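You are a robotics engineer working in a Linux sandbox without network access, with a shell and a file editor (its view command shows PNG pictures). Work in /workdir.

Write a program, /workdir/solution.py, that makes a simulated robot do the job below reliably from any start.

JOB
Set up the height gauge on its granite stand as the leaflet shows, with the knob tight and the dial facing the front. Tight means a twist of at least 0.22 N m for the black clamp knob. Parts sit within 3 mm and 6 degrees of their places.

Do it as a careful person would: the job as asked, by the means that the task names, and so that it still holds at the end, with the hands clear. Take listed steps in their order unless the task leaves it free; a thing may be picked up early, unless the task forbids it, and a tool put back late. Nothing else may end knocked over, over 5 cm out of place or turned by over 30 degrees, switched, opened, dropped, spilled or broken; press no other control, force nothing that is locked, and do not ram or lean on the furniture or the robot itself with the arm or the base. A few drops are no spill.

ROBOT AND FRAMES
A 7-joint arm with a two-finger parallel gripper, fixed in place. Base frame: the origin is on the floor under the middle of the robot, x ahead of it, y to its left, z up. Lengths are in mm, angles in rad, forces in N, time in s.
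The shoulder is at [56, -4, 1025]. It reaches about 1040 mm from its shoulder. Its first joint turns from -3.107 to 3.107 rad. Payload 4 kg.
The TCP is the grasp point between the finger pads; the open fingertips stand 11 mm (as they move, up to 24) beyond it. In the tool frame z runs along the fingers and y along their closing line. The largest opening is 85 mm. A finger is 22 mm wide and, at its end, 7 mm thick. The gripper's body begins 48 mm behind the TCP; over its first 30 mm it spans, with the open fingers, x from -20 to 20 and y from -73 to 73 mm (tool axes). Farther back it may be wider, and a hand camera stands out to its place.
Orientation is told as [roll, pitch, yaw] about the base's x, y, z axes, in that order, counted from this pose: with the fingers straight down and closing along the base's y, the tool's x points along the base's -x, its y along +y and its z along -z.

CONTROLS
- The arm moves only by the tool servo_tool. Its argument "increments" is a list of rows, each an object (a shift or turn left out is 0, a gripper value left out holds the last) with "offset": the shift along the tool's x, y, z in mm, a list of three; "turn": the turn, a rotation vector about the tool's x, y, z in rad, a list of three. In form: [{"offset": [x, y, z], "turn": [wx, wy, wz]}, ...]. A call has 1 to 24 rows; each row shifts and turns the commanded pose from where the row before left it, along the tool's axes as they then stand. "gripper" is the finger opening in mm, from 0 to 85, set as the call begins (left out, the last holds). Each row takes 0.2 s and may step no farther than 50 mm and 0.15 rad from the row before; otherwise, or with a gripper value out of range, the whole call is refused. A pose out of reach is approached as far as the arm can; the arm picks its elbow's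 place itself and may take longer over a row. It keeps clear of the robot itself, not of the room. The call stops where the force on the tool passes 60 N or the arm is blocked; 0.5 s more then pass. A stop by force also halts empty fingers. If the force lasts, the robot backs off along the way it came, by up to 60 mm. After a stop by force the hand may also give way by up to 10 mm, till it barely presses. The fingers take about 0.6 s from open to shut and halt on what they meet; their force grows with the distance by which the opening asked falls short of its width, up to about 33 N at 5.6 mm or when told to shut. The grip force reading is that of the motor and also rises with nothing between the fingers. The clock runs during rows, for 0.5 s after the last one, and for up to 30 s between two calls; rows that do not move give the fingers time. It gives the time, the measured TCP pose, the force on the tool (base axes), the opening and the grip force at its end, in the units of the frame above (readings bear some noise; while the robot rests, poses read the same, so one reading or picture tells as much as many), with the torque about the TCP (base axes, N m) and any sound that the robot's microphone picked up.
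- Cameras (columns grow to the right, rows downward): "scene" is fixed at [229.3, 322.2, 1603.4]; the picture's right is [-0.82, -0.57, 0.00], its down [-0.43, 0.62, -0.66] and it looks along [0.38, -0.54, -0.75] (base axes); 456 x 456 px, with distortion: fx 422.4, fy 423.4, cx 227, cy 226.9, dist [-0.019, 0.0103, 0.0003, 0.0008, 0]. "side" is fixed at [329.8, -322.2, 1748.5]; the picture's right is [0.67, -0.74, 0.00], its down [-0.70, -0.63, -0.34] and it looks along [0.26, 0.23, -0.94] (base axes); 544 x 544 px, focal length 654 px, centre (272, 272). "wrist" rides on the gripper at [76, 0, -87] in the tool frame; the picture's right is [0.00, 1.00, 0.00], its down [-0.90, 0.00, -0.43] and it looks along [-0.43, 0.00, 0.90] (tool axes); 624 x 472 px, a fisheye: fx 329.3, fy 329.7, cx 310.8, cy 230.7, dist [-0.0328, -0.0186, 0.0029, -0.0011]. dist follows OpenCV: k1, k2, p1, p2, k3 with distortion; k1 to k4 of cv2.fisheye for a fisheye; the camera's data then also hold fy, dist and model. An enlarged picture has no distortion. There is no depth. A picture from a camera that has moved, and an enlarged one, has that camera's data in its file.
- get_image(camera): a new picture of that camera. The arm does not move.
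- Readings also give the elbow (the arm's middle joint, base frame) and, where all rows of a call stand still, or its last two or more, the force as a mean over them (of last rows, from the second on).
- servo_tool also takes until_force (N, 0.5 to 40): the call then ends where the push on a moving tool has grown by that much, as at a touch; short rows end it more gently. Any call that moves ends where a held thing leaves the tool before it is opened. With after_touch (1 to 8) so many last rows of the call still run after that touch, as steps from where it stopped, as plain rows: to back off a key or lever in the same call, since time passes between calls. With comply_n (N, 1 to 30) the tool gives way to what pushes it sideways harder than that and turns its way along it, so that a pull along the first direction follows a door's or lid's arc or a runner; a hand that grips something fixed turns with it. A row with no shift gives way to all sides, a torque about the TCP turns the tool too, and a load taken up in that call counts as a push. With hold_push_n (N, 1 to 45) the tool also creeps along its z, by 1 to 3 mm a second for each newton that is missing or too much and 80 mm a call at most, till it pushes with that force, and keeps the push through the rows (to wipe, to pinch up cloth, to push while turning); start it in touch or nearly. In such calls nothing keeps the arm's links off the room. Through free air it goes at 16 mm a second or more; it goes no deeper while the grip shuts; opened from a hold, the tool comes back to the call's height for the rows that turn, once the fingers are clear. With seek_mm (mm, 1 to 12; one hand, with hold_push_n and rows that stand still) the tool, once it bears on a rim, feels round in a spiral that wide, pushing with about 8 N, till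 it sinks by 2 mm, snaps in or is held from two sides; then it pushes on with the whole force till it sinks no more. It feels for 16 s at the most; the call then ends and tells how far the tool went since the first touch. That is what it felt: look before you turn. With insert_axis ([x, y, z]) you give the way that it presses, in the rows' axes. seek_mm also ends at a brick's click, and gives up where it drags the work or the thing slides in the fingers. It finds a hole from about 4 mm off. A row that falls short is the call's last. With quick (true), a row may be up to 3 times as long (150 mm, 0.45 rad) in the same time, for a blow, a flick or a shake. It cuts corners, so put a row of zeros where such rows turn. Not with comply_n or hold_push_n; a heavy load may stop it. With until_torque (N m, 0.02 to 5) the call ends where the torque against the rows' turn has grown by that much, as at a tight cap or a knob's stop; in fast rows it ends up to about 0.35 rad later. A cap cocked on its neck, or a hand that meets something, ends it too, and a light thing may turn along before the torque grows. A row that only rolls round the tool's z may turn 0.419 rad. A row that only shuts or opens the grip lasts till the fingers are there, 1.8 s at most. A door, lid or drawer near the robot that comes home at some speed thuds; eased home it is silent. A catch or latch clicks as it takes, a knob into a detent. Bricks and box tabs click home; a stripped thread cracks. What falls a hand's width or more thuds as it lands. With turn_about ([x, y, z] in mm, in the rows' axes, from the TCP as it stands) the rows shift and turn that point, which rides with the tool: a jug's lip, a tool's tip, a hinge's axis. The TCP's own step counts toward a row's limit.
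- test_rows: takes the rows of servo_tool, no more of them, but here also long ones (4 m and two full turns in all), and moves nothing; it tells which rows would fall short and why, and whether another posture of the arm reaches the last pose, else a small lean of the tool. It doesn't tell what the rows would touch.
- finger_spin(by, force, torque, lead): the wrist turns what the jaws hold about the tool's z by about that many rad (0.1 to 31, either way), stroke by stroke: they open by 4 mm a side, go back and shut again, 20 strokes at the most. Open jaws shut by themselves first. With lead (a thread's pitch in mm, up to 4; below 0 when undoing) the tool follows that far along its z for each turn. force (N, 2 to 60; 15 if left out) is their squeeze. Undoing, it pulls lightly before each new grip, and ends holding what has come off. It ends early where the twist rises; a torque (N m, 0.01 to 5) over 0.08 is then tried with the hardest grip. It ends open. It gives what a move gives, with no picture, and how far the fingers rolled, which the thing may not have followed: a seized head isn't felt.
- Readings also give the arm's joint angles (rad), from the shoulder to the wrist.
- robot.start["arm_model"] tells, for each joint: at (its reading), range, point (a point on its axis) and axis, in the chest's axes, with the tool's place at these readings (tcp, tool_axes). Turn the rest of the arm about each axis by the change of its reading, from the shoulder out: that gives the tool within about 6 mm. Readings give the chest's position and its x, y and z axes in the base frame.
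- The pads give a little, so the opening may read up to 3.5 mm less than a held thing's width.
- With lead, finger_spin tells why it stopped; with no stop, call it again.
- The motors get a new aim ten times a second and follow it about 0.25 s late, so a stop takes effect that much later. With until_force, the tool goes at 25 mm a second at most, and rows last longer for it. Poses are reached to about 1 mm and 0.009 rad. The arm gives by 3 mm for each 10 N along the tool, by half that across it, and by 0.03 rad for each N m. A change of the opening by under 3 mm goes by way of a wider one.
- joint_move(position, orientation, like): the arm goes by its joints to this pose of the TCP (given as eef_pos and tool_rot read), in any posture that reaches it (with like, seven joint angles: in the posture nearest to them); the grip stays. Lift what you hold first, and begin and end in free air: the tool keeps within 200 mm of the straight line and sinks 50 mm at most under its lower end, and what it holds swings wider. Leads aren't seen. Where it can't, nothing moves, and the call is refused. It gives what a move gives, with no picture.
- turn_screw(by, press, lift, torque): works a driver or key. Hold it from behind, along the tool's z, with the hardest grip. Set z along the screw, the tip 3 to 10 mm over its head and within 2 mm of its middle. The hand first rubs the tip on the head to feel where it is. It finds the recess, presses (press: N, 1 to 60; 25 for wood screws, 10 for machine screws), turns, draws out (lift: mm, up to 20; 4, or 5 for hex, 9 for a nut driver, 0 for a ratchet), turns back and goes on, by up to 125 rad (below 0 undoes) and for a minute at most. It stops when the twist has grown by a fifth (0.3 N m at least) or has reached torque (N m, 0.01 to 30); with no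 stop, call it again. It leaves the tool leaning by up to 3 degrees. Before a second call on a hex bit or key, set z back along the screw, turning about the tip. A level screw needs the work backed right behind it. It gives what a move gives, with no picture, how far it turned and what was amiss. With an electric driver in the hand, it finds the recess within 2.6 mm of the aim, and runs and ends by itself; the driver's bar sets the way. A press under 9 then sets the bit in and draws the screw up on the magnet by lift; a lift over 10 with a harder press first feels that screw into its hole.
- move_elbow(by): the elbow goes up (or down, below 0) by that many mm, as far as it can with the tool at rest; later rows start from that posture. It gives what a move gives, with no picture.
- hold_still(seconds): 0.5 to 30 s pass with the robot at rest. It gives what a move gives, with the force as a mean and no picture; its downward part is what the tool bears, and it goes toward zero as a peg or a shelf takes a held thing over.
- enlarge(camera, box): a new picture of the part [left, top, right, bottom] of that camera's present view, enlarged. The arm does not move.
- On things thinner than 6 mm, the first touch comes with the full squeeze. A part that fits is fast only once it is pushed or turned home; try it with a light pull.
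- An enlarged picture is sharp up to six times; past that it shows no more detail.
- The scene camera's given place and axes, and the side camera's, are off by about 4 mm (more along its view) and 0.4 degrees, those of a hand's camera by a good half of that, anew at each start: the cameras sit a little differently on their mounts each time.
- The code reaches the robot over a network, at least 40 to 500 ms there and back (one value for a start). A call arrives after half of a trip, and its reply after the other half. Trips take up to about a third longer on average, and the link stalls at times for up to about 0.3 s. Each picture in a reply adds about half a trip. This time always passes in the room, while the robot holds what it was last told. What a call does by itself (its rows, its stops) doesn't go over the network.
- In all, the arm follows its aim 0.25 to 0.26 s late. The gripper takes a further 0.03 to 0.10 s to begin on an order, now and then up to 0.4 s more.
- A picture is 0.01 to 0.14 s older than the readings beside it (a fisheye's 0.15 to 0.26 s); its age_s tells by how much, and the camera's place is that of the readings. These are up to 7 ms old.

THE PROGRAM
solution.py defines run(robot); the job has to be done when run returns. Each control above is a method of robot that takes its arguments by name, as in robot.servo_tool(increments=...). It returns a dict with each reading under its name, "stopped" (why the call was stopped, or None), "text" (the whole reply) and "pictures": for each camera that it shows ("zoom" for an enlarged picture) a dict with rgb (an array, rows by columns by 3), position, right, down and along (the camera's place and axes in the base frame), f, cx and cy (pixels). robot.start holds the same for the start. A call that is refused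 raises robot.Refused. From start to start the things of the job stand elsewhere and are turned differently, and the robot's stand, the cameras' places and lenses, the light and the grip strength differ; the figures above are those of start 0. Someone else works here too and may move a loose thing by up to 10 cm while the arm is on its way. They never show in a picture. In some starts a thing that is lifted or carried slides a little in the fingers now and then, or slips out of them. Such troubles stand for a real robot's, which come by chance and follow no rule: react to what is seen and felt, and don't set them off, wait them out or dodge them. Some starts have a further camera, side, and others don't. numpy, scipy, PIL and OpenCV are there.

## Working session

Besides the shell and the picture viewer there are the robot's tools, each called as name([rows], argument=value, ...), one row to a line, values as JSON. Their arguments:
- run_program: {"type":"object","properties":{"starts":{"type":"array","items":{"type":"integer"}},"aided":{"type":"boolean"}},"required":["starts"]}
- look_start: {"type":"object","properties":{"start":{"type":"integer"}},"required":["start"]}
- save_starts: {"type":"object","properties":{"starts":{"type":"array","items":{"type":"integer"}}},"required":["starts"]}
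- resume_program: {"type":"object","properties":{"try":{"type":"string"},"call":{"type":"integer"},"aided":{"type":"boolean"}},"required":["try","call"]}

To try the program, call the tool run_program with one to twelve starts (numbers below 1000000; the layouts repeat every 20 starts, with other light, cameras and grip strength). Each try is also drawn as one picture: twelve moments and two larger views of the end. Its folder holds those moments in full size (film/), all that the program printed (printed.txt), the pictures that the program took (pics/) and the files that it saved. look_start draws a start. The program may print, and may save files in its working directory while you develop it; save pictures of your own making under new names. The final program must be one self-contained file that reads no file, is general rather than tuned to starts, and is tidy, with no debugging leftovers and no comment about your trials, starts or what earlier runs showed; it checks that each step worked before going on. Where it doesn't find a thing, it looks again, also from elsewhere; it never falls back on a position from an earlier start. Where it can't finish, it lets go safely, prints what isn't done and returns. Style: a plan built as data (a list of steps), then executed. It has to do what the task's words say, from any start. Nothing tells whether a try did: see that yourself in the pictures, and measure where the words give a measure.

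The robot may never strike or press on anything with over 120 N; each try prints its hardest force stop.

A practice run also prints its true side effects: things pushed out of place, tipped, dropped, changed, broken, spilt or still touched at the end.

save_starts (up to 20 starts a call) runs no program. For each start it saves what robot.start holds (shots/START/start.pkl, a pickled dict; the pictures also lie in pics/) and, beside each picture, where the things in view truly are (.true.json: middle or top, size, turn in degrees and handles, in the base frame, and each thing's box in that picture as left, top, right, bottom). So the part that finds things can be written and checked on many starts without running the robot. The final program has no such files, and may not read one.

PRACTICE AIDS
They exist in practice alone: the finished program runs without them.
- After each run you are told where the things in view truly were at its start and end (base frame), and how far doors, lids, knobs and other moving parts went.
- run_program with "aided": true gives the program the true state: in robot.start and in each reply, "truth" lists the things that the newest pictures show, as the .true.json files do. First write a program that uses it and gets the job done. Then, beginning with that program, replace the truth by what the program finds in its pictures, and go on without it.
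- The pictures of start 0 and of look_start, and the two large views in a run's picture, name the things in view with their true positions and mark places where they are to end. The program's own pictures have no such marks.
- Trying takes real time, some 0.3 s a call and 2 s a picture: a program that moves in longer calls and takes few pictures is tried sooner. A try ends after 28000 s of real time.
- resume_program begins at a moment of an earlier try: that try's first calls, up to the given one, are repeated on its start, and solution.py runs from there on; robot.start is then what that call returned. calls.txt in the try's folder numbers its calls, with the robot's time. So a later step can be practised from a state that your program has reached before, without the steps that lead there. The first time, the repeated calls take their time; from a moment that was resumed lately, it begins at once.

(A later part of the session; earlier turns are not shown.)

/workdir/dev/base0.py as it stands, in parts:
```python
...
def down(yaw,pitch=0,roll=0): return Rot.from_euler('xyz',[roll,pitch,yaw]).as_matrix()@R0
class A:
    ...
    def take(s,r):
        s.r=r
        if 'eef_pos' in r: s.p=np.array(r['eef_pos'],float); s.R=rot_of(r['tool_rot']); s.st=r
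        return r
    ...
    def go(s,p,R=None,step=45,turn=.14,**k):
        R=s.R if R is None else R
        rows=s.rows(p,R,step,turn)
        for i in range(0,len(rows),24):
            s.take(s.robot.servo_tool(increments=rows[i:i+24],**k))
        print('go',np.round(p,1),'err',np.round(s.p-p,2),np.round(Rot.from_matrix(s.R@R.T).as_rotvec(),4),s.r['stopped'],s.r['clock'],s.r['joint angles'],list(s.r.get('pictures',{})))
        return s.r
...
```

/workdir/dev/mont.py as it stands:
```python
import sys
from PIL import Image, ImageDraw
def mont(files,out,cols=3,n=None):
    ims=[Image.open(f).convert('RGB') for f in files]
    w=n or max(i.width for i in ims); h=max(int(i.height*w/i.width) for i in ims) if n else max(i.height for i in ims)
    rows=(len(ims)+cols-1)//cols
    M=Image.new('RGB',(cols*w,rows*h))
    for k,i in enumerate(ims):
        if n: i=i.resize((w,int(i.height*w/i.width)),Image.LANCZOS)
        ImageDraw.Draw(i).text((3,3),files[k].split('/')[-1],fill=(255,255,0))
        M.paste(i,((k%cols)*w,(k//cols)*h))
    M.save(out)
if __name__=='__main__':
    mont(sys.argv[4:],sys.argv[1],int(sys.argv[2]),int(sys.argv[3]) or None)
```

```bash
cd /workdir; d=$(ls -d runs/* | tail -1); ls $d $d/pics | grep -v json | tr '\n' ' '; cut -c1-900 $d/printed.txt; cat $d/calls.txt | cut -c1-150
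```

```text
runs/003_start0: calls.txt film film.png log.pkl pics printed.txt solution.py  runs/003_start0/pics: 000_scene.png 000_side.png 000_wrist.png 009_wrist.png 013_wrist.png 014_zoom.png 017_wrist.png 018_zoom.png 020_wrist.png 021_zoom.png go [ 450    0 1100] err [0.9 1.1 0.9] [-0.002  0.     0.   ] None 2.7 [0.328, 0.187, 0.408, 1.485, -0.073, 1.485, -3.06] []
clock: 2.7
eef_pos: [450.9, 1.1, 1100.9]
tool_rot: [-0.002, 0.0, 0.0]
contact_force: [0.2, 0.0, 0.1]
wrist_torque: [-0.03, 0.02, 0.0]
gripper_width: 84.9
grasp_force: 0.0
joint angles: [0.328, 0.187, 0.408, 1.485, -0.073, 1.485, -3.06]
elbow: [140.5, 18.8, 1439.1]
joints allow a turn about the tool's z of: [0.0, -6.283]
chest position: [-0.1, 0.1, 1024.9]
chest axes: [[1.0, 0.0, 0.0], [0.0, 1.0, 0.0], [0.0, 0.0, 1.0]]
dict_keys(['stopped', 'text', 'clock', 'eef_pos', 'tool_rot', 'contact_force', 'wrist_torque', 'gripper_width', 'grasp_force', 'joint angles', 'elbow', "joints allow a turn about the tool's z of", 'chest position', 'chest axes', 'truth', 'pictures'])
[4.5060e+02 7.0000e-01 1.1008e+03] [0.0, 0.0, 0.0] 3.4
[4.5060e+02 7.0000e-01 1.1008e+03] [0.0, 0.0, 0.0] 4.2
[4.5070e+02 7.0000e-01 1.1008e+03] [0.0, 0.0, 0.0] 4.9
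[4.5070e+02 9.0000e-01 1.0996e+03] [0.0, 0.0, 0.0] 5.7
[4.4990e+02 1.0000e-01 1.0996e+03] [0.0, 0.0, 0.0] 6.5
[4.4990e+02 1.0000e-01 1.0996e+03] [0.0, 0.0, 0.0] 7.2
taken dict_keys(['stopped', 'text', 'taken', 'truth', 'pictures'])
clock: 8.4
eef_pos: [449.9, 0.1, 1099.6]
tool_rot: [0.0, 0.0, 0.0]
contact_force: [0.8, 0.0, -0.7]
mean force: [0.2, -0.17, -0.05]
wrist_torque: [0.03, -0.01, 0.02]
gripper_width: 84.9
grasp_force: 0.1
joint angles: [0.323, 0.185, 0.407, 1.492, -0.073, 1.48, -3.058]
elbow: [135.1, 21.7, 1435.7]
chest position: [-0.1, 0.1, 1024.9]
chest axes: [[1.0, 0.0, 0.0], [0.0, 1.0, 0.0], [0.0, 0.0, 1.0]] dict_keys(['stopped', 'text', 'clock', 'eef_pos', 'tool_rot', 'contact_force', 'mean force', 'wrist_torque', 'gripper_width', 'grasp_force', 'joint angles', 'elbow', 'chest position', 'chest axes', 'truth', 'pictures'])
{'stopped': None, 'text': 'would fall short: row 2 (row 2: joint 7 at its end (1 is at the shoulder); short by 414.0 mm and 0.0 rad; no clear posture reaches the last pose from here)', 'would fall short': 'row 2 (row 2: joint 7 at its end (1 is at the shoulder); short by 414.0 mm and 0.0 rad; no clear posture reaches the last pose from here)', 'truth': [{'name': 'granite gauge stand', 'centre': [653.0, -102.0, 831.0], 'size': [150.0, 130.0, 182.0], 'yaw': 103.0, 'tilt': 0, 'foot_top_z': [740.0, 922.0]}, {'name': 'round anvil', 'centre': [480.0, -69.0, 752.0], 'size': [42.0, 42.0, 24.0], 'yaw': 65.0, 'tilt': 0, 'foot_top_z': [740.0, 764.0]}, {'name': 'brass height sleeve', 'centre': [470.0, -178.0, 794.0], 'size': [32.0, 32.0, 108.0], 'yaw': -98.0, 'tilt': 0, 'foot_top_z': [740.0, 848.0]}, {'name': 'blue gauge arm', 'centre': [601.0, -366.0, 752.0], 'size': [34.0, 100.0, 24.0], 'yaw': -96
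go [ 633. -102. 1000.] err [-2.1 -1.5  2.2] [0.002 0.002 0.002] None 10.2 [0.01, 0.707, 0.426, 1.005, -0.274, 1.48, -2.791] []
1.47 times; it has an f, cx and cy of its own {'position': array([ 555.5, -104.3, 1088.3]), 'right': array([-1.6e-03,  1.0e+00,  3.0e-04]), 'down': array([0.9042, 0.0012, 0.4271]), 'along': array([ 4.271e-01,  9.000e-04, -9.042e-01]), 'f': 485.6, 'cx': 309.0, 'cy': 348.3, 'age_s': 0.233} (624, 624, 3) {'position': array([ 555.5, -103.9, 1089.1]), 'right': array([-2.2e-03,  1.0e+00,  5.0e-04]), 'down': array([0.9045, 0.0018, 0.4265]), 'along': array([ 0.4265,  0.0015, -0.9045]), 'f': 329.3, 'cx': 310.8, 'cy': 230.7, 'fy': 329.7, 'dist': array([-0.0328, -0.0186,  0.0029, -0.0011]), 'model': 'fisheye', 'age_s': 0.22}
go [ 633. -102. 1000.] err [ 0.3  1.5 -1.1] [-0.0047 -0.0017  0.002 ] None 12.5 [-0.075, 0.696, 0.218, 1.007, -0.136, 1.449, -1.881] []
1.43 times; it has an f, cx and cy of its own {'position': array([ 593. , -163.8, 1085.9]), 'right': array([-0.8425,  0.5386, -0.0019]), 'down': array([0.4864, 0.7623, 0.427 ]), 'along': array([ 0.2315,  0.3588, -0.9042]), 'f': 469.9, 'cx': 365.4, 'cy': 380.7, 'age_s': 0.217} (624, 624, 3) {'position': array([ 593. , -164. , 1085.9]), 'right': array([-0.8429,  0.5381, -0.002 ]), 'down': array([0.4858, 0.7626, 0.427 ]), 'along': array([ 0.2313,  0.3589, -0.9042]), 'f': 329.3, 'cx': 310.8, 'cy': 230.7, 'fy': 329.7, 'dist': array([-0.0328, -0.0186,  0.0029, -0.0011]), 'model': 'fisheye', 'age_s': 0.227}
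go [ 633. -102. 1000.] err [-0.7  0.5  0.1] [-2.00e-04 -2.80e-03  2.53e-01] None 16.8 [0.305, 1.204, 1.927, 1.031, -1.414, 2.051, -3.058] []
1.45 times; it has an f, cx and cy of its own {'position': array([ 576.9,  -50.5, 1086.7]), 'right': array([6.785e-01, 7.347e-01, 2.000e-04]), 'down': array([ 0.663 , -0.6125,  0.4304]), 'along': array([ 0.3163, -0.2919, -0.9027]), 'f': 476.5, 'cx': 271.5, 'cy': 367.8, 'age_s': 0.222} (624, 624, 3) {'position': array([ 576.9,  -50.3, 1086.8]), 'right': array([6.783e-01, 7.348e-01, 3.000e-04]), 'down': array([ 0.663 , -0.6122,  0.431 ]), 'along': array([ 0.3168, -0.2921, -0.9024]), 'f': 329.3, 'cx': 310.8, 'cy': 230.7, 'fy': 329.7, 'dist': array([-0.0328, -0.0186,  0.0029, -0.0011]), 'model': 'fisheye', 'age_s': 0.232}
1 2.7 s servo_tool
2 3.4 s servo_tool
3 4.2 s servo_tool
4 4.9 s servo_tool
5 5.7 s servo_tool
6 6.5 s servo_tool
7 7.2 s servo_tool
8 7.3 s get_image
9 8.4 s hold_still
10 8.4 s test_rows
11 10.2 s servo_tool
12 10.2 s get_image
13 10.3 s enlarge
14 12.5 s servo_tool
15 12.6 s get_image
16 12.6 s enlarge
17 16.8 s servo_tool
18 16.9 s get_image
19 17.0 s enlarge
```

```bash
cd /workdir; d=runs/003_start0/pics; python dev/mont.py pics/a.png 2 0 $d/013_wrist.png $d/017_wrist.png $d/014_zoom.png $d/021_zoom.png; head -c 0 /dev/null; cat $d/014_zoom.json
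```

```text
{"position": [555.5, -104.3, 1088.3], "right": [-0.0016, 1.0, 0.0003], "down": [0.9042, 0.0012, 0.4271], "along": [0.4271, 0.0009, -0.9042], "f": 485.6, "cx": 309.0, "cy": 348.3, "age_s": 0.233}
```

View /workdir/pics/a.png

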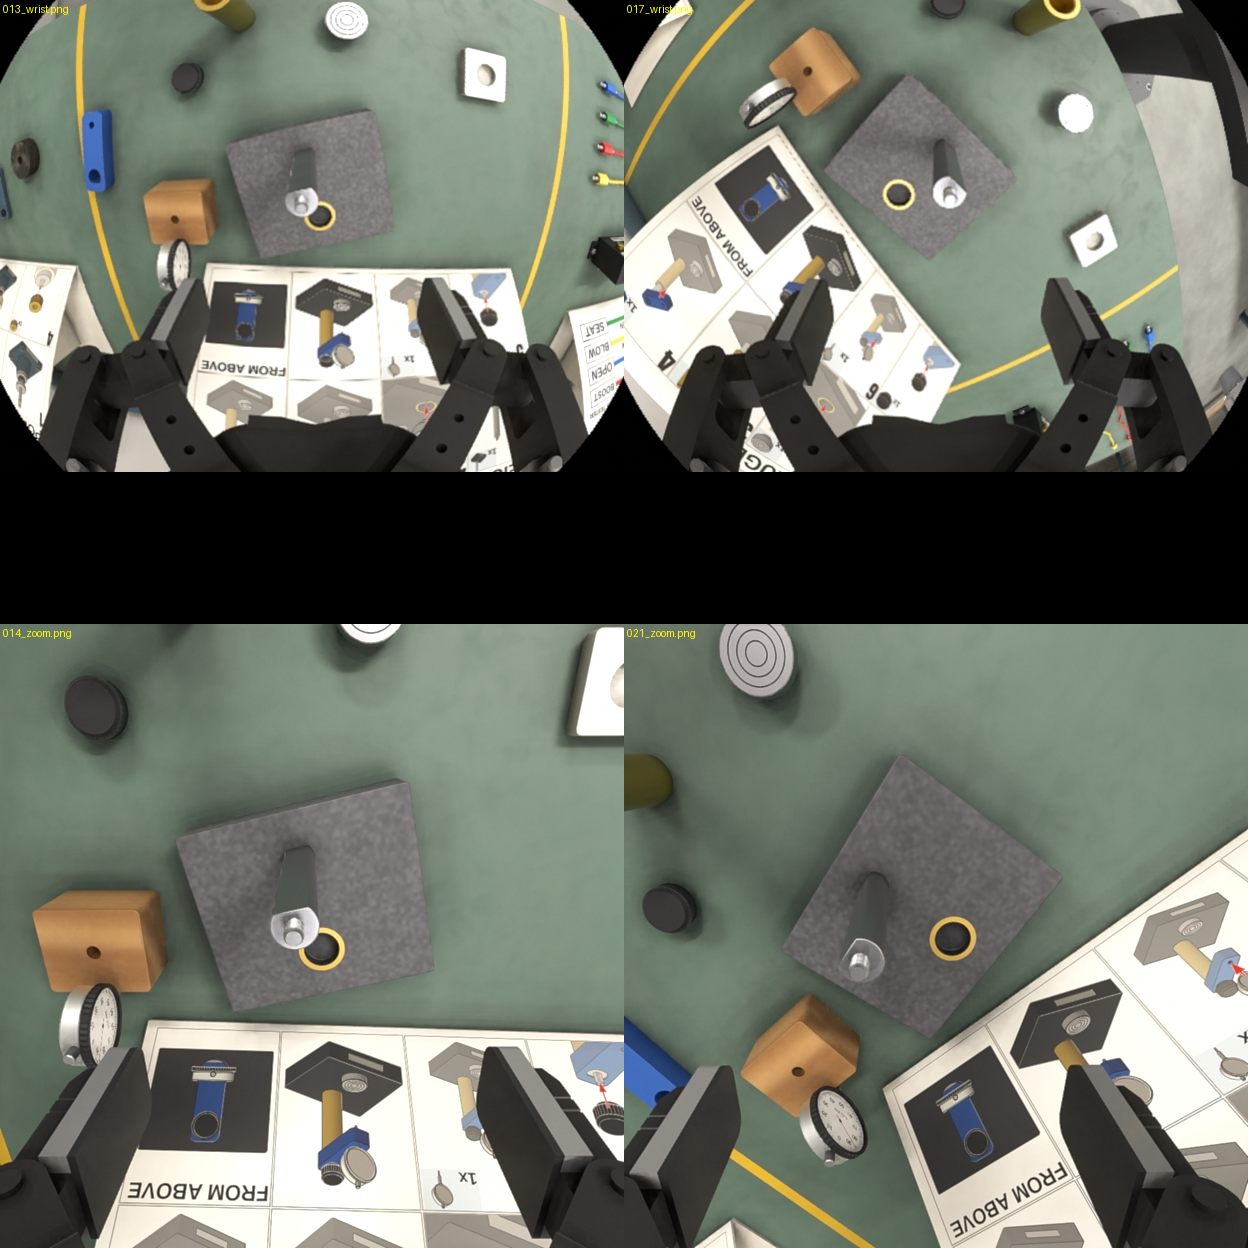

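```bash
cd /workdir; cat dev/base0.py - > solution.py <<'EOF'
def run(robot):
    np.set_printoptions(suppress=True,linewidth=200)
    a=A(robot)
    T={t['name']:t for t in robot.start['truth']}
    a.go([450,-150,1050],down(0.8)); a.go([500,-100,1000],down(1.57))
    p0=a.p.copy()
    for i in range(3):
        a.take(robot.hold_still(seconds=0.5)); print('hold',a.p-p0,a.r['tool_rot'])
    for ax in range(3):
        p0=a.p.copy(); out=[]
        for sg in (1,-1):
          for i in range(8):
            d=np.zeros(3); d[ax]=0.4*sg
            a.take(robot.servo_tool(increments=[{'offset':(a.R.T@d).tolist()}])); out.append(np.round(a.p-p0,1))
        print(ax); print(np.array(out).T)
    print(a.r['text'])
    rng=np.random.default_rng(0)
    c=np.array([500,-100,1000.])
    for k in range(8):
        p=c+rng.uniform(-30,30,3)
        a.go(p,down(1.57)); 
        a.take(robot.servo_tool(increments=[{}]*2)); print('   still',np.round(a.p-p,1))
        a.go(p,down(1.57)); a.go(p,down(1.57))
EOF
```

```text
(no output)
```

run_program(starts=[1], aided=true)

```text
start 1: the program ran to its end; ended at 84 s after 85 calls; force stops 0; side effects: none; picture: runs/004_start1/film.png
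truly, at the start (base frame, mm): granite gauge stand middle [550.0, -4.0, 831.0], turned -96.0 degrees; round anvil middle [513.0, 234.0, 752.0], turned 22.0 degrees; brass height sleeve middle [617.0, 163.0, 794.0], turned -152.0 degrees; blue gauge arm middle [388.0, -7.0, 752.0], turned -107.0 degrees; dial gauge middle [582.0, -182.0, 801.0], turned -106.0 degrees; black clamp knob middle [426.0, -210.0, 751.0], turned -104.0 degrees; gauge holder middle [582.0, -182.0, 764.0], turned -106.0 degrees; worn felt middle [490.0, -430.0, 752.0], turned -90.0 degrees; brass hand nut middle [540.0, -580.0, 869.0], turned -90.0 degrees; steel flange middle [540.0, -580.0, 854.0], turned -90.0 degrees
truly, at the end (base frame, mm): granite gauge stand middle [550.0, -4.0, 831.0], turned -96.0 degrees; round anvil middle [513.0, 234.0, 752.0], turned 22.0 degrees; brass height sleeve middle [617.0, 163.0, 794.0], turned -152.0 degrees; blue gauge arm middle [388.0, -7.0, 752.0], turned -107.0 degrees; dial gauge middle [582.0, -182.0, 801.0], turned -106.0 degrees; black clamp knob middle [426.0, -210.0, 751.0], turned -104.0 degrees; gauge holder middle [582.0, -182.0, 764.0], turned -106.0 degrees; leaflet middle [779.0, -58.0, 873.0], turned -88.0 degrees; anvil holder middle [420.0, 190.0, 747.0], turned -90.0 degrees; worn felt middle [490.0, -430.0, 752.0], turned -90.0 degrees
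0.024, 1.236, -1.403] []
   still [-1.5 -0.2  0.2]
go [ 506.4  -86.2 1002.6] err [ 0.9  -1.37  0.38] [ 0.005 -0.     0.001] None 62.6 [-0.246, 0.389, -0.066, 1.513, 0.023, 1.241, -1.395] []
go [ 506.4  -86.2 1002.6] err [-0.2   0.03  0.18] [0.004 0.    0.002] None 63.5 [-0.243, 0.386, -0.066, 1.518, 0.023, 1.239, -1.396] []
go [526.1 -81.  970.2] err [-0.5   0.75  0.34] [-0.009  0.002  0.001] None 64.4 [-0.208, 0.454, -0.059, 1.52, 0.038, 1.169, -1.431] []
   still [-0.5  0.8 -0.1]
go [526.1 -81.  970.2] err [ 0.5  -1.25 -0.16] [ 0.003 -0.002  0.001] None 66.4 [-0.222, 0.456, -0.063, 1.518, 0.024, 1.166, -1.415] []
go [526.1 -81.  970.2] err [-0.2  -0.15 -0.26] [ 0.003 -0.002  0.003] None 67.3 [-0.22, 0.454, -0.063, 1.522, 0.026, 1.164, -1.417] []
go [ 521.4 -128.  1013.8] err [ 1.66 -0.02  1.72] [ 0.     0.005 -0.008] None 68.6 [-0.297, 0.44, -0.038, 1.393, 0.019, 1.314, -1.323] []
   still [1.4 0.4 2.1]
go [ 521.4 -128.  1013.8] err [-0.04  0.58 -0.18] [ 0.004 -0.001  0.002] None 70.7 [-0.302, 0.431, -0.042, 1.41, 0.014, 1.299, -1.309] []
go [ 521.4 -128.  1013.8] err [-0.34 -0.62 -1.58] [-0.003  0.     0.001] None 71.6 [-0.297, 0.433, -0.038, 1.414, 0.021, 1.295, -1.314] []
go [ 480.5  -78.2 1002.5] err [-0.64 -1.49 -0.49] [-0.005 -0.002  0.001] None 72.7 [-0.227, 0.323, -0.054, 1.614, 0.024, 1.203, -1.405] []
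   still [-0.2 -2.  -0.6]
go [ 480.5  -78.2 1002.5] err [0.36 1.31 0.61] [-0.003  0.     0.001] None 74.8 [-0.222, 0.325, -0.056, 1.607, 0.023, 1.208, -1.408] []
go [ 480.5  -78.2 1002.5] err [ 0.16 -0.79 -0.49] [0.004 0.005 0.001] None 75.7 [-0.23, 0.33, -0.054, 1.604, 0.016, 1.213, -1.398] []
go [ 488.  -104.6  971.7] err [-1.28  0.04 -0.4 ] [ 0.002 -0.007 -0.006] None 76.7 [-0.272, 0.374, -0.037, 1.644, 0.012, 1.117, -1.346] []
   still [-1.4  0.  -0.4]
go [ 488.  -104.6  971.7] err [-0.08 -0.36 -0.6 ] [0.003 0.003 0.003] None 78.7 [-0.272, 0.384, -0.038, 1.627, 0.014, 1.133, -1.339] []
go [ 488.  -104.6  971.7] err [0.22 1.14 0.9 ] [0.003 0.003 0.003] None 79.7 [-0.269, 0.384, -0.038, 1.627, 0.014, 1.136, -1.342] []
go [ 477.5  -89.8 1008.8] err [-0.86 -0.74  0.97] [-0.005 -0.004  0.002] None 80.7 [-0.243, 0.312, -0.038, 1.602, 0.017, 1.222, -1.368] []
   still [-1.2 -1.   0.9]
go [ 477.5  -89.8 1008.8] err [ 0.44  0.16 -0.23] [0.002 0.002 0.003] None 82.8 [-0.244, 0.321, -0.04, 1.595, 0.012, 1.229, -1.365] []
go [ 477.5  -89.8 1008.8] err [ 0.14  0.96 -0.23] [0.002 0.    0.003] None 83.7 [-0.243, 0.319, -0.04, 1.597, 0.012, 1.227, -1.367] []
```

```bash
cd /workdir; d=$(ls -d runs/* | tail -1); cut -c1-110 $d/printed.txt
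```

```text
go [ 450 -150 1050] err [ 0.  -0.6 -1.9] [ 0.0021  0.0022 -0.001 ] None 1.9 [-0.276, 0.271, 0.129, 1.534, -0.0
go [ 500 -100 1000] err [ 1.8 -0.6  1.5] [-0.    -0.002 -0.003] None 3.8 [-0.248, 0.38, -0.031, 1.529, 0.012, 
hold [-0.1 -0.1 -0.1] [-0.002, 0.0, 1.569]
hold [-0.1 -0.1  0. ] [-0.002, 0.0, 1.569]
hold [-0.1 -0.1  0. ] [-0.002, 0.0, 1.569]
0
[[ 0.   0.   0.   0.   1.   0.9  1.4  1.4  1.4  1.5  0.7 -0.1 -0.5 -1.5 -1.5 -1.5]
 [ 0.   0.   0.   0.   0.7  0.7 -0.4 -0.3 -0.3 -0.4  0.7  0.1  1.   0.3  0.4  0.4]
 [ 0.   0.   0.   0.   0.1  0.1  0.2  0.   0.1 -1.   0.1 -0.1 -0.2  0.1  0.   0. ]]
1
[[-0.6  0.3  0.4  0.4  0.4 -0.2 -0.1  0.   0.1 -0.8 -0.4  0.2  0.   0.   0.7 -0.2]
 [ 1.1  1.4  1.3  1.3  1.3  2.5  3.6  3.7  3.7  3.1  2.1  1.4  0.   0.1  0.7 -0.2]
 [ 0.2  0.1  0.1  0.1  0.1  1.1  1.   2.1  2.1  1.   1.2  1.   1.2  1.2  1.   1. ]]
2
[[ 0.1  0.1  0.1 -0.3 -0.3 -0.3 -0.2 -0.3 -0.3 -1.2 -0.9 -0.9 -0.6 -0.7 -0.7  0.3]
 [ 0.1  0.1  0.1  0.4  0.4  0.5  0.4  0.4  0.4 -0.2 -0.2 -0.2  0.  -0.2 -0.2  0.6]
 [ 0.   0.   0.   1.3  1.3  1.3  2.2  2.1  2.1  2.2  1.1  1.1 -0.3  0.  -0.1 -1.2]]
clock: 51.5
eef_pos: [500.3, -99.9, 1001.3]
tool_rot: [-0.002, 0.0, 1.569]
contact_force: [-0.4, -0.7, 0.7]
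wrist_torque: [0.01, -0.01, 0.0]
gripper_width: 85.3
grasp_force: 0.1
joint angles: [-0.246, 0.379, -0.028, 1.534, 0.01, 1.229, -1.358]
elbow: [208.0, -42.9, 1415.2]
joints allow a turn about the tool's z of: [1.92, -5.411]
chest position: [-0.0, -0.2, 1024.8]
chest axes: [[1.0, 0.0, 0.0], [0.0, 1.0, 0.0], [0.0, 0.0, 1.0]]
go [ 508.2 -113.8  972.5] err [-3.02  0.71  0.94] [ 0.002 -0.    -0.003] None 52.5 [-0.267, 0.421, -0.021, 1.5
   still [-3.   0.8  0.7]
go [ 508.2 -113.8  972.5] err [ 0.58 -0.09 -0.16] [-0.    -0.002 -0.001] None 54.5 [-0.264, 0.429, -0.019, 1.5
go [ 508.2 -113.8  972.5] err [ 1.18 -0.99 -0.06] [-0.    -0.002 -0.001] None 55.4 [-0.265, 0.429, -0.019, 1.5
go [ 471.   -81.2 1024.8] err [ 0.71  2.8  -0.37] [-0.005  0.003  0.004] None 56.7 [-0.208, 0.29, -0.03, 1.587
   still [ 1.   2.6 -0.7]
go [ 471.   -81.2 1024.8] err [-0.29 -0.6   0.23] [ 0.002 -0.002 -0.004] None 58.7 [-0.22, 0.286, -0.026, 1.58
go [ 471.   -81.2 1024.8] err [ 1.01 -0.3   0.73] [-0.005  0.004  0.006] None 59.6 [-0.215, 0.291, -0.026, 1.5
go [ 506.4  -86.2 1002.6] err [-1.2  -0.37  0.08] [ 0.002 -0.    -0.005] None 60.5 [-0.241, 0.384, -0.066, 1.5
   still [-1.5 -0.2  0.2]
go [ 506.4  -86.2 1002.6] err [ 0.9  -1.37  0.38] [ 0.005 -0.     0.001] None 62.6 [-0.246, 0.389, -0.066, 1.5
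go [ 506.4  -86.2 1002.6] err [-0.2   0.03  0.18] [0.004 0.    0.002] None 63.5 [-0.243, 0.386, -0.066, 1.518,
go [526.1 -81.  970.2] err [-0.5   0.75  0.34] [-0.009  0.002  0.001] None 64.4 [-0.208, 0.454, -0.059, 1.52, 
   still [-0.5  0.8 -0.1]
go [526.1 -81.  970.2] err [ 0.5  -1.25 -0.16] [ 0.003 -0.002  0.001] None 66.4 [-0.222, 0.456, -0.063, 1.518,
go [526.1 -81.  970.2] err [-0.2  -0.15 -0.26] [ 0.003 -0.002  0.003] None 67.3 [-0.22, 0.454, -0.063, 1.522, 
go [ 521.4 -128.  1013.8] err [ 1.66 -0.02  1.72] [ 0.     0.005 -0.008] None 68.6 [-0.297, 0.44, -0.038, 1.39
   still [1.4 0.4 2.1]
go [ 521.4 -128.  1013.8] err [-0.04  0.58 -0.18] [ 0.004 -0.001  0.002] None 70.7 [-0.302, 0.431, -0.042, 1.4
go [ 521.4 -128.  1013.8] err [-0.34 -0.62 -1.58] [-0.003  0.     0.001] None 71.6 [-0.297, 0.433, -0.038, 1.4
go [ 480.5  -78.2 1002.5] err [-0.64 -1.49 -0.49] [-0.005 -0.002  0.001] None 72.7 [-0.227, 0.323, -0.054, 1.6
   still [-0.2 -2.  -0.6]
go [ 480.5  -78.2 1002.5] err [0.36 1.31 0.61] [-0.003  0.     0.001] None 74.8 [-0.222, 0.325, -0.056, 1.607,
go [ 480.5  -78.2 1002.5] err [ 0.16 -0.79 -0.49] [0.004 0.005 0.001] None 75.7 [-0.23, 0.33, -0.054, 1.604, 0
go [ 488.  -104.6  971.7] err [-1.28  0.04 -0.4 ] [ 0.002 -0.007 -0.006] None 76.7 [-0.272, 0.374, -0.037, 1.6
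   still [-1.4  0.  -0.4]
go [ 488.  -104.6  971.7] err [-0.08 -0.36 -0.6 ] [0.003 0.003 0.003] None 78.7 [-0.272, 0.384, -0.038, 1.627,
go [ 488.  -104.6  971.7] err [0.22 1.14 0.9 ] [0.003 0.003 0.003] None 79.7 [-0.269, 0.384, -0.038, 1.627, 0.
go [ 477.5  -89.8 1008.8] err [-0.86 -0.74  0.97] [-0.005 -0.004  0.002] None 80.7 [-0.243, 0.312, -0.038, 1.6
   still [-1.2 -1.   0.9]
go [ 477.5  -89.8 1008.8] err [ 0.44  0.16 -0.23] [0.002 0.002 0.003] None 82.8 [-0.244, 0.321, -0.04, 1.595, 
go [ 477.5  -89.8 1008.8] err [ 0.14  0.96 -0.23] [0.002 0.    0.003] None 83.7 [-0.243, 0.319, -0.04, 1.597, 
```

```bash
cd /workdir; cat > dev/base1.py <<'EOF'
import numpy as np, cv2, pickle, time
from scipy.spatial.transform import Rotation as Rot
np.set_printoptions(suppress=True,linewidth=200,precision=3)
R0=np.diag([-1.,1,-1])
def rot_of(rpy): return Rot.from_euler('xyz',rpy).as_matrix()@R0
def rv(v): return Rot.from_rotvec(v).as_matrix()
def att(yaw,tilt=(0,0)): return rv([tilt[0],tilt[1],0])@rv([0,0,yaw])@R0
def split(R):
    z=-R[:,2]; ax=np.cross([0,0,1.],z); n=np.linalg.norm(ax)
    t=ax/max(n,1e-9)*np.arctan2(n,z[2])
    M=rv(-t)@R@R0
    return np.arctan2(M[1,0],M[0,0]),t[:2]
def az(p): return np.arctan2(p[1],p[0]-60)
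def unwrap(yaw,p): return (yaw-az(p))%(2*np.pi)+az(p)
class A:
    def __init__(s,robot):
        s.robot=robot; s.take(robot.start); s.log=[]; s.sync()
    def sync(s): s.cp=s.p.copy(); s.cR=s.R.copy()
    def take(s,r):
        s.r=r
        if 'truth' in r:
            s.T=getattr(s,'T',{}); s.T.update({t['name']:t for t in r['truth']})
        if 'eef_pos' in r: s.p=np.array(r['eef_pos'],float); s.R=rot_of(r['tool_rot']); s.st=r; s.q=np.array(r['joint angles'])
        return r
    def rows(s,p,R,step=40,turn=.13):
        p=np.array(p,float)
        y0,t0=split(s.cR); y1,t1=split(R)
        guess=az(s.cp)+np.pi+s.q[6]
        y0=guess+(y0-guess+np.pi)%(2*np.pi)-np.pi
        y1=unwrap(y1,p) if abs((y1-y0+np.pi)%(2*np.pi)-np.pi)>.3 else y0+(y1-y0+np.pi)%(2*np.pi)-np.pi
        n=max(1,int(np.ceil(max(np.linalg.norm(p-s.cp)/step,(abs(y1-y0)+np.linalg.norm(t1-t0))/turn))))
        out=[];Rc=s.cR
        for i in range(1,n+1):
            Rn=att(y0+(y1-y0)*i/n,t0+(t1-t0)*i/n)
            out.append({'offset':(Rc.T@(p-s.cp)/n).tolist(),'turn':Rot.from_matrix(Rc.T@Rn).as_rotvec().tolist()})
            Rc=Rn
        return out
    def go(s,p,R=None,step=40,turn=.13,v=True,**k):
        R=s.cR if R is None else R
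        rows=s.rows(p,R,step,turn)
        for i in range(0,len(rows),24):
            s.take(s.robot.servo_tool(increments=rows[i:i+24],**k))
            if s.r['stopped']: break
        s.cp=np.array(p,float); s.cR=R
        e=s.p-p; w=Rot.from_matrix(s.R@R.T).as_rotvec()
        if v: print('go',np.round(p,1),'err',np.round(e,1),np.round(w,3),s.r['stopped'],s.r['clock'],'F',s.r['contact_force'],'w',s.r['gripper_width'],'q7',s.q[6])
        if s.r['stopped'] or np.linalg.norm(e)>4 or np.linalg.norm(w)>.03: s.sync()
        return s.r
    def fine(s,p,R=None,tol=.5,n=5):
        R=s.cR if R is None else R
        s.go(p,R)
        for i in range(n):
            e=p-s.p; w=Rot.from_matrix(s.R.T@R).as_rotvec()
            if np.linalg.norm(e)<tol and np.linalg.norm(w)<.006: break
            s.take(s.robot.servo_tool(increments=[{'offset':(s.R.T@e*.7).tolist(),'turn':(w*.6).tolist()}]))
        print('   fine',i,np.round(s.p-p,1),np.round(Rot.from_matrix(s.R@R.T).as_rotvec(),3))
        s.cp=np.array(p,float); s.cR=R
    def grip(s,w):
        s.take(s.robot.servo_tool(increments=[{}]*4,gripper=w)); print('grip',w,s.r['gripper_width'],s.r['grasp_force'],s.r['contact_force'],s.r['wrist_torque'])
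    def home(s,p=(420,0,1150),yaw=np.pi):
        s.go([s.p[0],s.p[1],1150],s.R)
        s.take(s.robot.joint_move(position=list(p),orientation=[0,0,yaw],like=[0,.2,0,1.4,0,1.5,yaw-np.pi])); s.sync()
        print(s.r['clock'],s.q,s.p)
    def still(s): s.take(s.robot.hold_still(seconds=.5))
    def wrist(s,tag=''):
        r=s.take(s.robot.get_image(camera='wrist')); c=r['pictures']['wrist']
        s.log.append(dict(z=c,p=s.p,R=s.R,tag=tag,T=dict(s.T) if hasattr(s,'T') else None,q=s.q)); return c
    def cam(s):
        R=s.R
        return dict(s.robot.start['pictures']['wrist'],position=s.p+R@[76,0,-87],right=R@[0,1,0],down=R@[-.9036,0,-.4284],along=R@[-.4284,0,.9036])
    def zoom(s,P,mm,tag='',cam='wrist'):
        c=s.cam() if cam=='wrist' else s.robot.start['pictures'][cam]
        u,v=proj(c,P)[0]
        H,W=c['rgb'].shape[:2]
        half=min(mm*c['f']/np.linalg.norm(np.array(P)-c['position']),H/2-1)
        u=min(max(u,half),W-half); v=min(max(v,half),H-half)
        r=s.take(s.robot.enlarge(camera=cam,box=[int(u-half),int(v-half),int(u+half),int(v+half)]))
        z=r['pictures']['zoom']
        s.log.append(dict(z=z,p=s.p,R=s.R,P=P,tag=tag,cam=cam,T=dict(s.T) if hasattr(s,'T') else None,q=s.q))
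        return z
    def view(s,P,dist,yaw,lean=0.):
        """camera looks at P from dist; lean tips the tool so that the camera looks more sideways"""
        R=att(yaw)@rv([0,-lean,0])
        al=R@[-.4284,0,.9036]
        al=R@(rv([0,.15,0])@[-.4284,0,.9036])
        s.go(np.array(P)-al*dist-R@[76,0,-87],R); s.still()
    def save(s): pickle.dump(s.log,open('log.pkl','wb'))
def proj(c,P):
    d=np.atleast_2d(np.array(P,float))-c['position']
    q=np.c_[d@c['right'],d@c['down'],d@c['along']]
    x=q[:,:2]/q[:,2:]
    if c.get('model')=='fisheye':
        r=np.hypot(q[:,0],q[:,1]); t=np.arctan2(r,q[:,2]); k=c['dist']
        x=q[:,:2]*((t*(1+k[0]*t**2+k[1]*t**4+k[2]*t**6+k[3]*t**8))/np.maximum(r,1e-9))[:,None]
    elif c.get('model')=='radial':
        k=c['dist']; r2=(x**2).sum(1); g=1+k[0]*r2+k[1]*r2**2+k[4]*r2**3
        x=np.c_[x[:,0]*g+2*k[2]*x[:,0]*x[:,1]+k[3]*(r2+2*x[:,0]**2),x[:,1]*g+k[2]*(r2+2*x[:,1]**2)+2*k[3]*x[:,0]*x[:,1]]
    return x*[c['f'],c.get('fy',c['f'])]+[c['cx'],c['cy']]
EOF
cat dev/base1.py - > solution.py <<'EOF'
def run(robot):
    a=A(robot)
    a.home()
    a.wrist('home')
    T=dict(a.T)
    def C(n): return np.array(T[n]['centre'],float)
    S=C('granite gauge stand')
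    th=np.radians(T['granite gauge stand']['yaw'])
    col=S+rv([0,0,th])@[0,32,80]
    for yaw in (.5,1.5,2.6,3.7,4.8,5.8):
        a.view([S[0],S[1],800],300,yaw,0)
        a.zoom([S[0],S[1],810],115,'stand')
        a.zoom(col,25,'top')
    for yaw in (.5,5.8):
        a.view([S[0],S[1],850],260,yaw,.6)
        a.zoom([S[0],S[1],830],115,'stand')
        a.zoom(col,25,'top')
    a.go([450,0,1050],att(5.))
    for n,mm,d in (('round anvil',35,220),('blue gauge arm',60,220),('black clamp knob',30,220),('dial gauge',65,250),('brass height sleeve',65,260)):
        P=C(n)
        for yaw,lean in ((4.7,-.3),(1.6,-.3),(.6,0),(.6,.6)):
            a.go([a.p[0],a.p[1],1020]); a.go([P[0]-60,P[1],1020],att(yaw+az(P)))
            a.view(P,d,yaw+az(P),lean)
            a.zoom(P,mm,n)
    a.save()
EOF
```

```text
(no output)
```

run_program(starts=[14], aided=true)

```text
start 14: the program ran to its end; ended at 258 s after 147 calls; force stops 0; side effects: none; picture: runs/005_start14/film.png
truly, at the start (base frame, mm): granite gauge stand middle [714.0, -4.0, 831.0], turned -108.0 degrees; round anvil middle [522.0, 2.0, 752.0], turned 158.0 degrees; brass height sleeve middle [708.0, 177.0, 794.0], turned -97.0 degrees; blue gauge arm middle [547.0, -140.0, 752.0], turned -49.0 degrees; dial gauge middle [752.0, -170.0, 801.0], turned -92.0 degrees; black clamp knob middle [571.0, -277.0, 751.0], turned 53.0 degrees
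truly, at the end (base frame, mm): granite gauge stand middle [714.0, -4.0, 831.0], turned -108.0 degrees; round anvil middle [522.0, 2.0, 752.0], turned 158.0 degrees; brass height sleeve middle [708.0, 177.0, 794.0], turned -97.0 degrees; blue gauge arm middle [547.0, -140.0, 752.0], turned -49.0 degrees; dial gauge middle [752.0, -170.0, 801.0], turned -92.0 degrees; black clamp knob middle [571.0, -277.0, 751.0], turned 53.0 degrees; anvil holder middle [570.0, 140.0, 747.0], turned -90.0 degrees; leaflet middle [952.0, 25.0, 873.0], turned -81.0 degrees; gauge holder middle [752.0, -170.0, 764.0], turned -92.0 degrees; red hose plug middle [625.0, 394.0, 748.0], turned -176.0 degrees; yellow hose plug middle [675.0, 394.0, 748.0], turned -176.0 degrees; green hose plug middle [575.0, 394.0, 748.0], turned -176.0 degrees; blue hose plug middle [525.0, 394.0, 748.0], turned -176.0 degrees
117  0.026 -0.006] None 191.7 F [-0.1, -0.5, 0.5] w 85.2 q7 1.62
go [ 716.4 -199.2 1020. ] err [ -1.2   0.6 -36.7] [-0.003 -0.003 -0.001] None 194.2 F [-0.1, -0.1, -1.2] w 85.2 q7 1.618
go [ 692. -170. 1020.] err [ 0.7 -0.6  0.4] [-0.006 -0.003 -0.003] None 200.7 F [0.2, -0.2, -0.7] w 85.2 q7 -1.508
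go [ 762.2 -122.4  945.4] err [-29.5 -20.9  30.8] [ 0.118 -0.031 -0.008] None 202.4 F [0.2, -0.2, 0.1] w 85.2 q7 -1.592
go [ 732.8 -143.3 1020. ] err [ -0.9   0.4 -39.3] [-0.    -0.002  0.001] None 204.9 F [0.2, 1.0, 0.1] w 85.2 q7 -1.59
go [ 692. -170. 1020.] err [-0.7 -0.7  1.6] [-0.001 -0.004  0.006] None 207.6 F [-0.6, 0.1, 0.3] w 85.2 q7 -2.477
go [ 755.6 -168.6  953.4] err [-32.6  -1.   33. ] [-0.    -0.004  0.001] None 209.1 F [-0.5, 0.5, 0.3] w 85.2 q7 -2.525
go [ 723.  -169.6 1020. ] err [ -1.2   0.3 -27.8] [ 0.    -0.003  0.002] None 211.9 F [0.1, 0.5, 0.7] w 85.2 q7 -2.527
go [ 692. -170. 1020.] err [-0.8 -0.7 -1.1] [ 0.    -0.004  0.001] None 213.2 F [0.9, 0.2, -0.1] w 85.2 q7 -2.48
go [ 674.4 -199.1  928.9] err [-0.1  0.6 -1.9] [-0.001 -0.002 -0.002] None 215.1 F [0.6, 0.5, -0.1] w 85.2 q7 -1.815
go [ 674.4 -199.  1020. ] err [-0.6 -0.7 -1.9] [-0.001 -0.002 -0.004] None 217.9 F [1.2, 0.0, 0.3] w 85.2 q7 -1.969
go [ 648.  177. 1020.] err [-0.2 -0.1 -1.9] [0.001 0.002 0.006] None 227.6 F [-0.1, 0.6, 0.5] w 85.2 q7 1.286
go [720.3 129.8 948.4] err [ 0.1  0.4 -0. ] [0.004 0.001 0.006] None 228.9 F [0.1, -0.4, 0.7] w 85.2 q7 1.564
go [ 720.2  129.4 1020. ] err [ -0.9   1.3 -19.8] [ 0.001 -0.003  0.005] None 231.6 F [0.8, -0.1, 0.9] w 85.2 q7 1.639
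go [ 648.  177. 1020.] err [ 0.5 -1.   0. ] [ 0.003  0.003 -0.007] None 238.5 F [-0.2, -0.4, 0.1] w 85.2 q7 -1.689
go [693.8 223.7 948.4] err [ 0.2 -0.9 -0.1] [-0.002 -0.001 -0.01 ] None 239.9 F [0.7, 0.1, -1.0] w 85.2 q7 -1.773
go [ 694.   222.4 1020. ] err [ -0.4  -1.7 -12.8] [ 0.001 -0.005 -0.008] None 242.7 F [-0.7, 0.4, -0.3] w 85.2 q7 -1.635
go [ 648.  177. 1020.] err [ 0.6 -0.5  0.1] [ 0.002 -0.001  0.002] None 245.5 F [-0.6, 0.7, 0.7] w 85.2 q7 -2.588
go [708.6 177.7 955.9] err [-0.6  0.9  0.7] [ 0.002 -0.001  0.004] None 247.5 F [-0.4, -0.1, -0.3] w 85.2 q7 -2.552
go [ 708.1  178.4 1020. ] err [-1.3 -0.5 -1.5] [ 0.002 -0.002  0.002] None 252.8 F [0.4, 0.8, 0.4] w 85.2 q7 -2.559
go [ 648.  177. 1020.] err [ 0.4  0.4 -0.9] [0.002 0.005 0.002] None 254.9 F [-0.3, -0.6, 0.5] w 85.2 q7 -2.923
go [649.3 107.9 928.2] err [-0.5 -0.1 -1. ] [ 0.001 -0.001  0.002] None 256.8 F [-0.3, -0.2, 0.0] w 85.2 q7 -3.061
```

```bash
cd /workdir; d=$(ls -d runs/* | tail -1); grep -v None $d/printed.txt| cut -c1-150; f=($d/pics/*zoom*.png); echo ${#f[@]}; python dev/mont.py pics/a.png 4 470 ${f[@]:0:4} ${f[@]:12:4};  python dev/mont.py pics/b.png 4 400 ${f[@]:16:20}
```

```text
8.5 [-0.045  0.113 -0.054  1.407  0.01   1.623 -0.005] [ 420.2    0.4 1149.3]
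36
```

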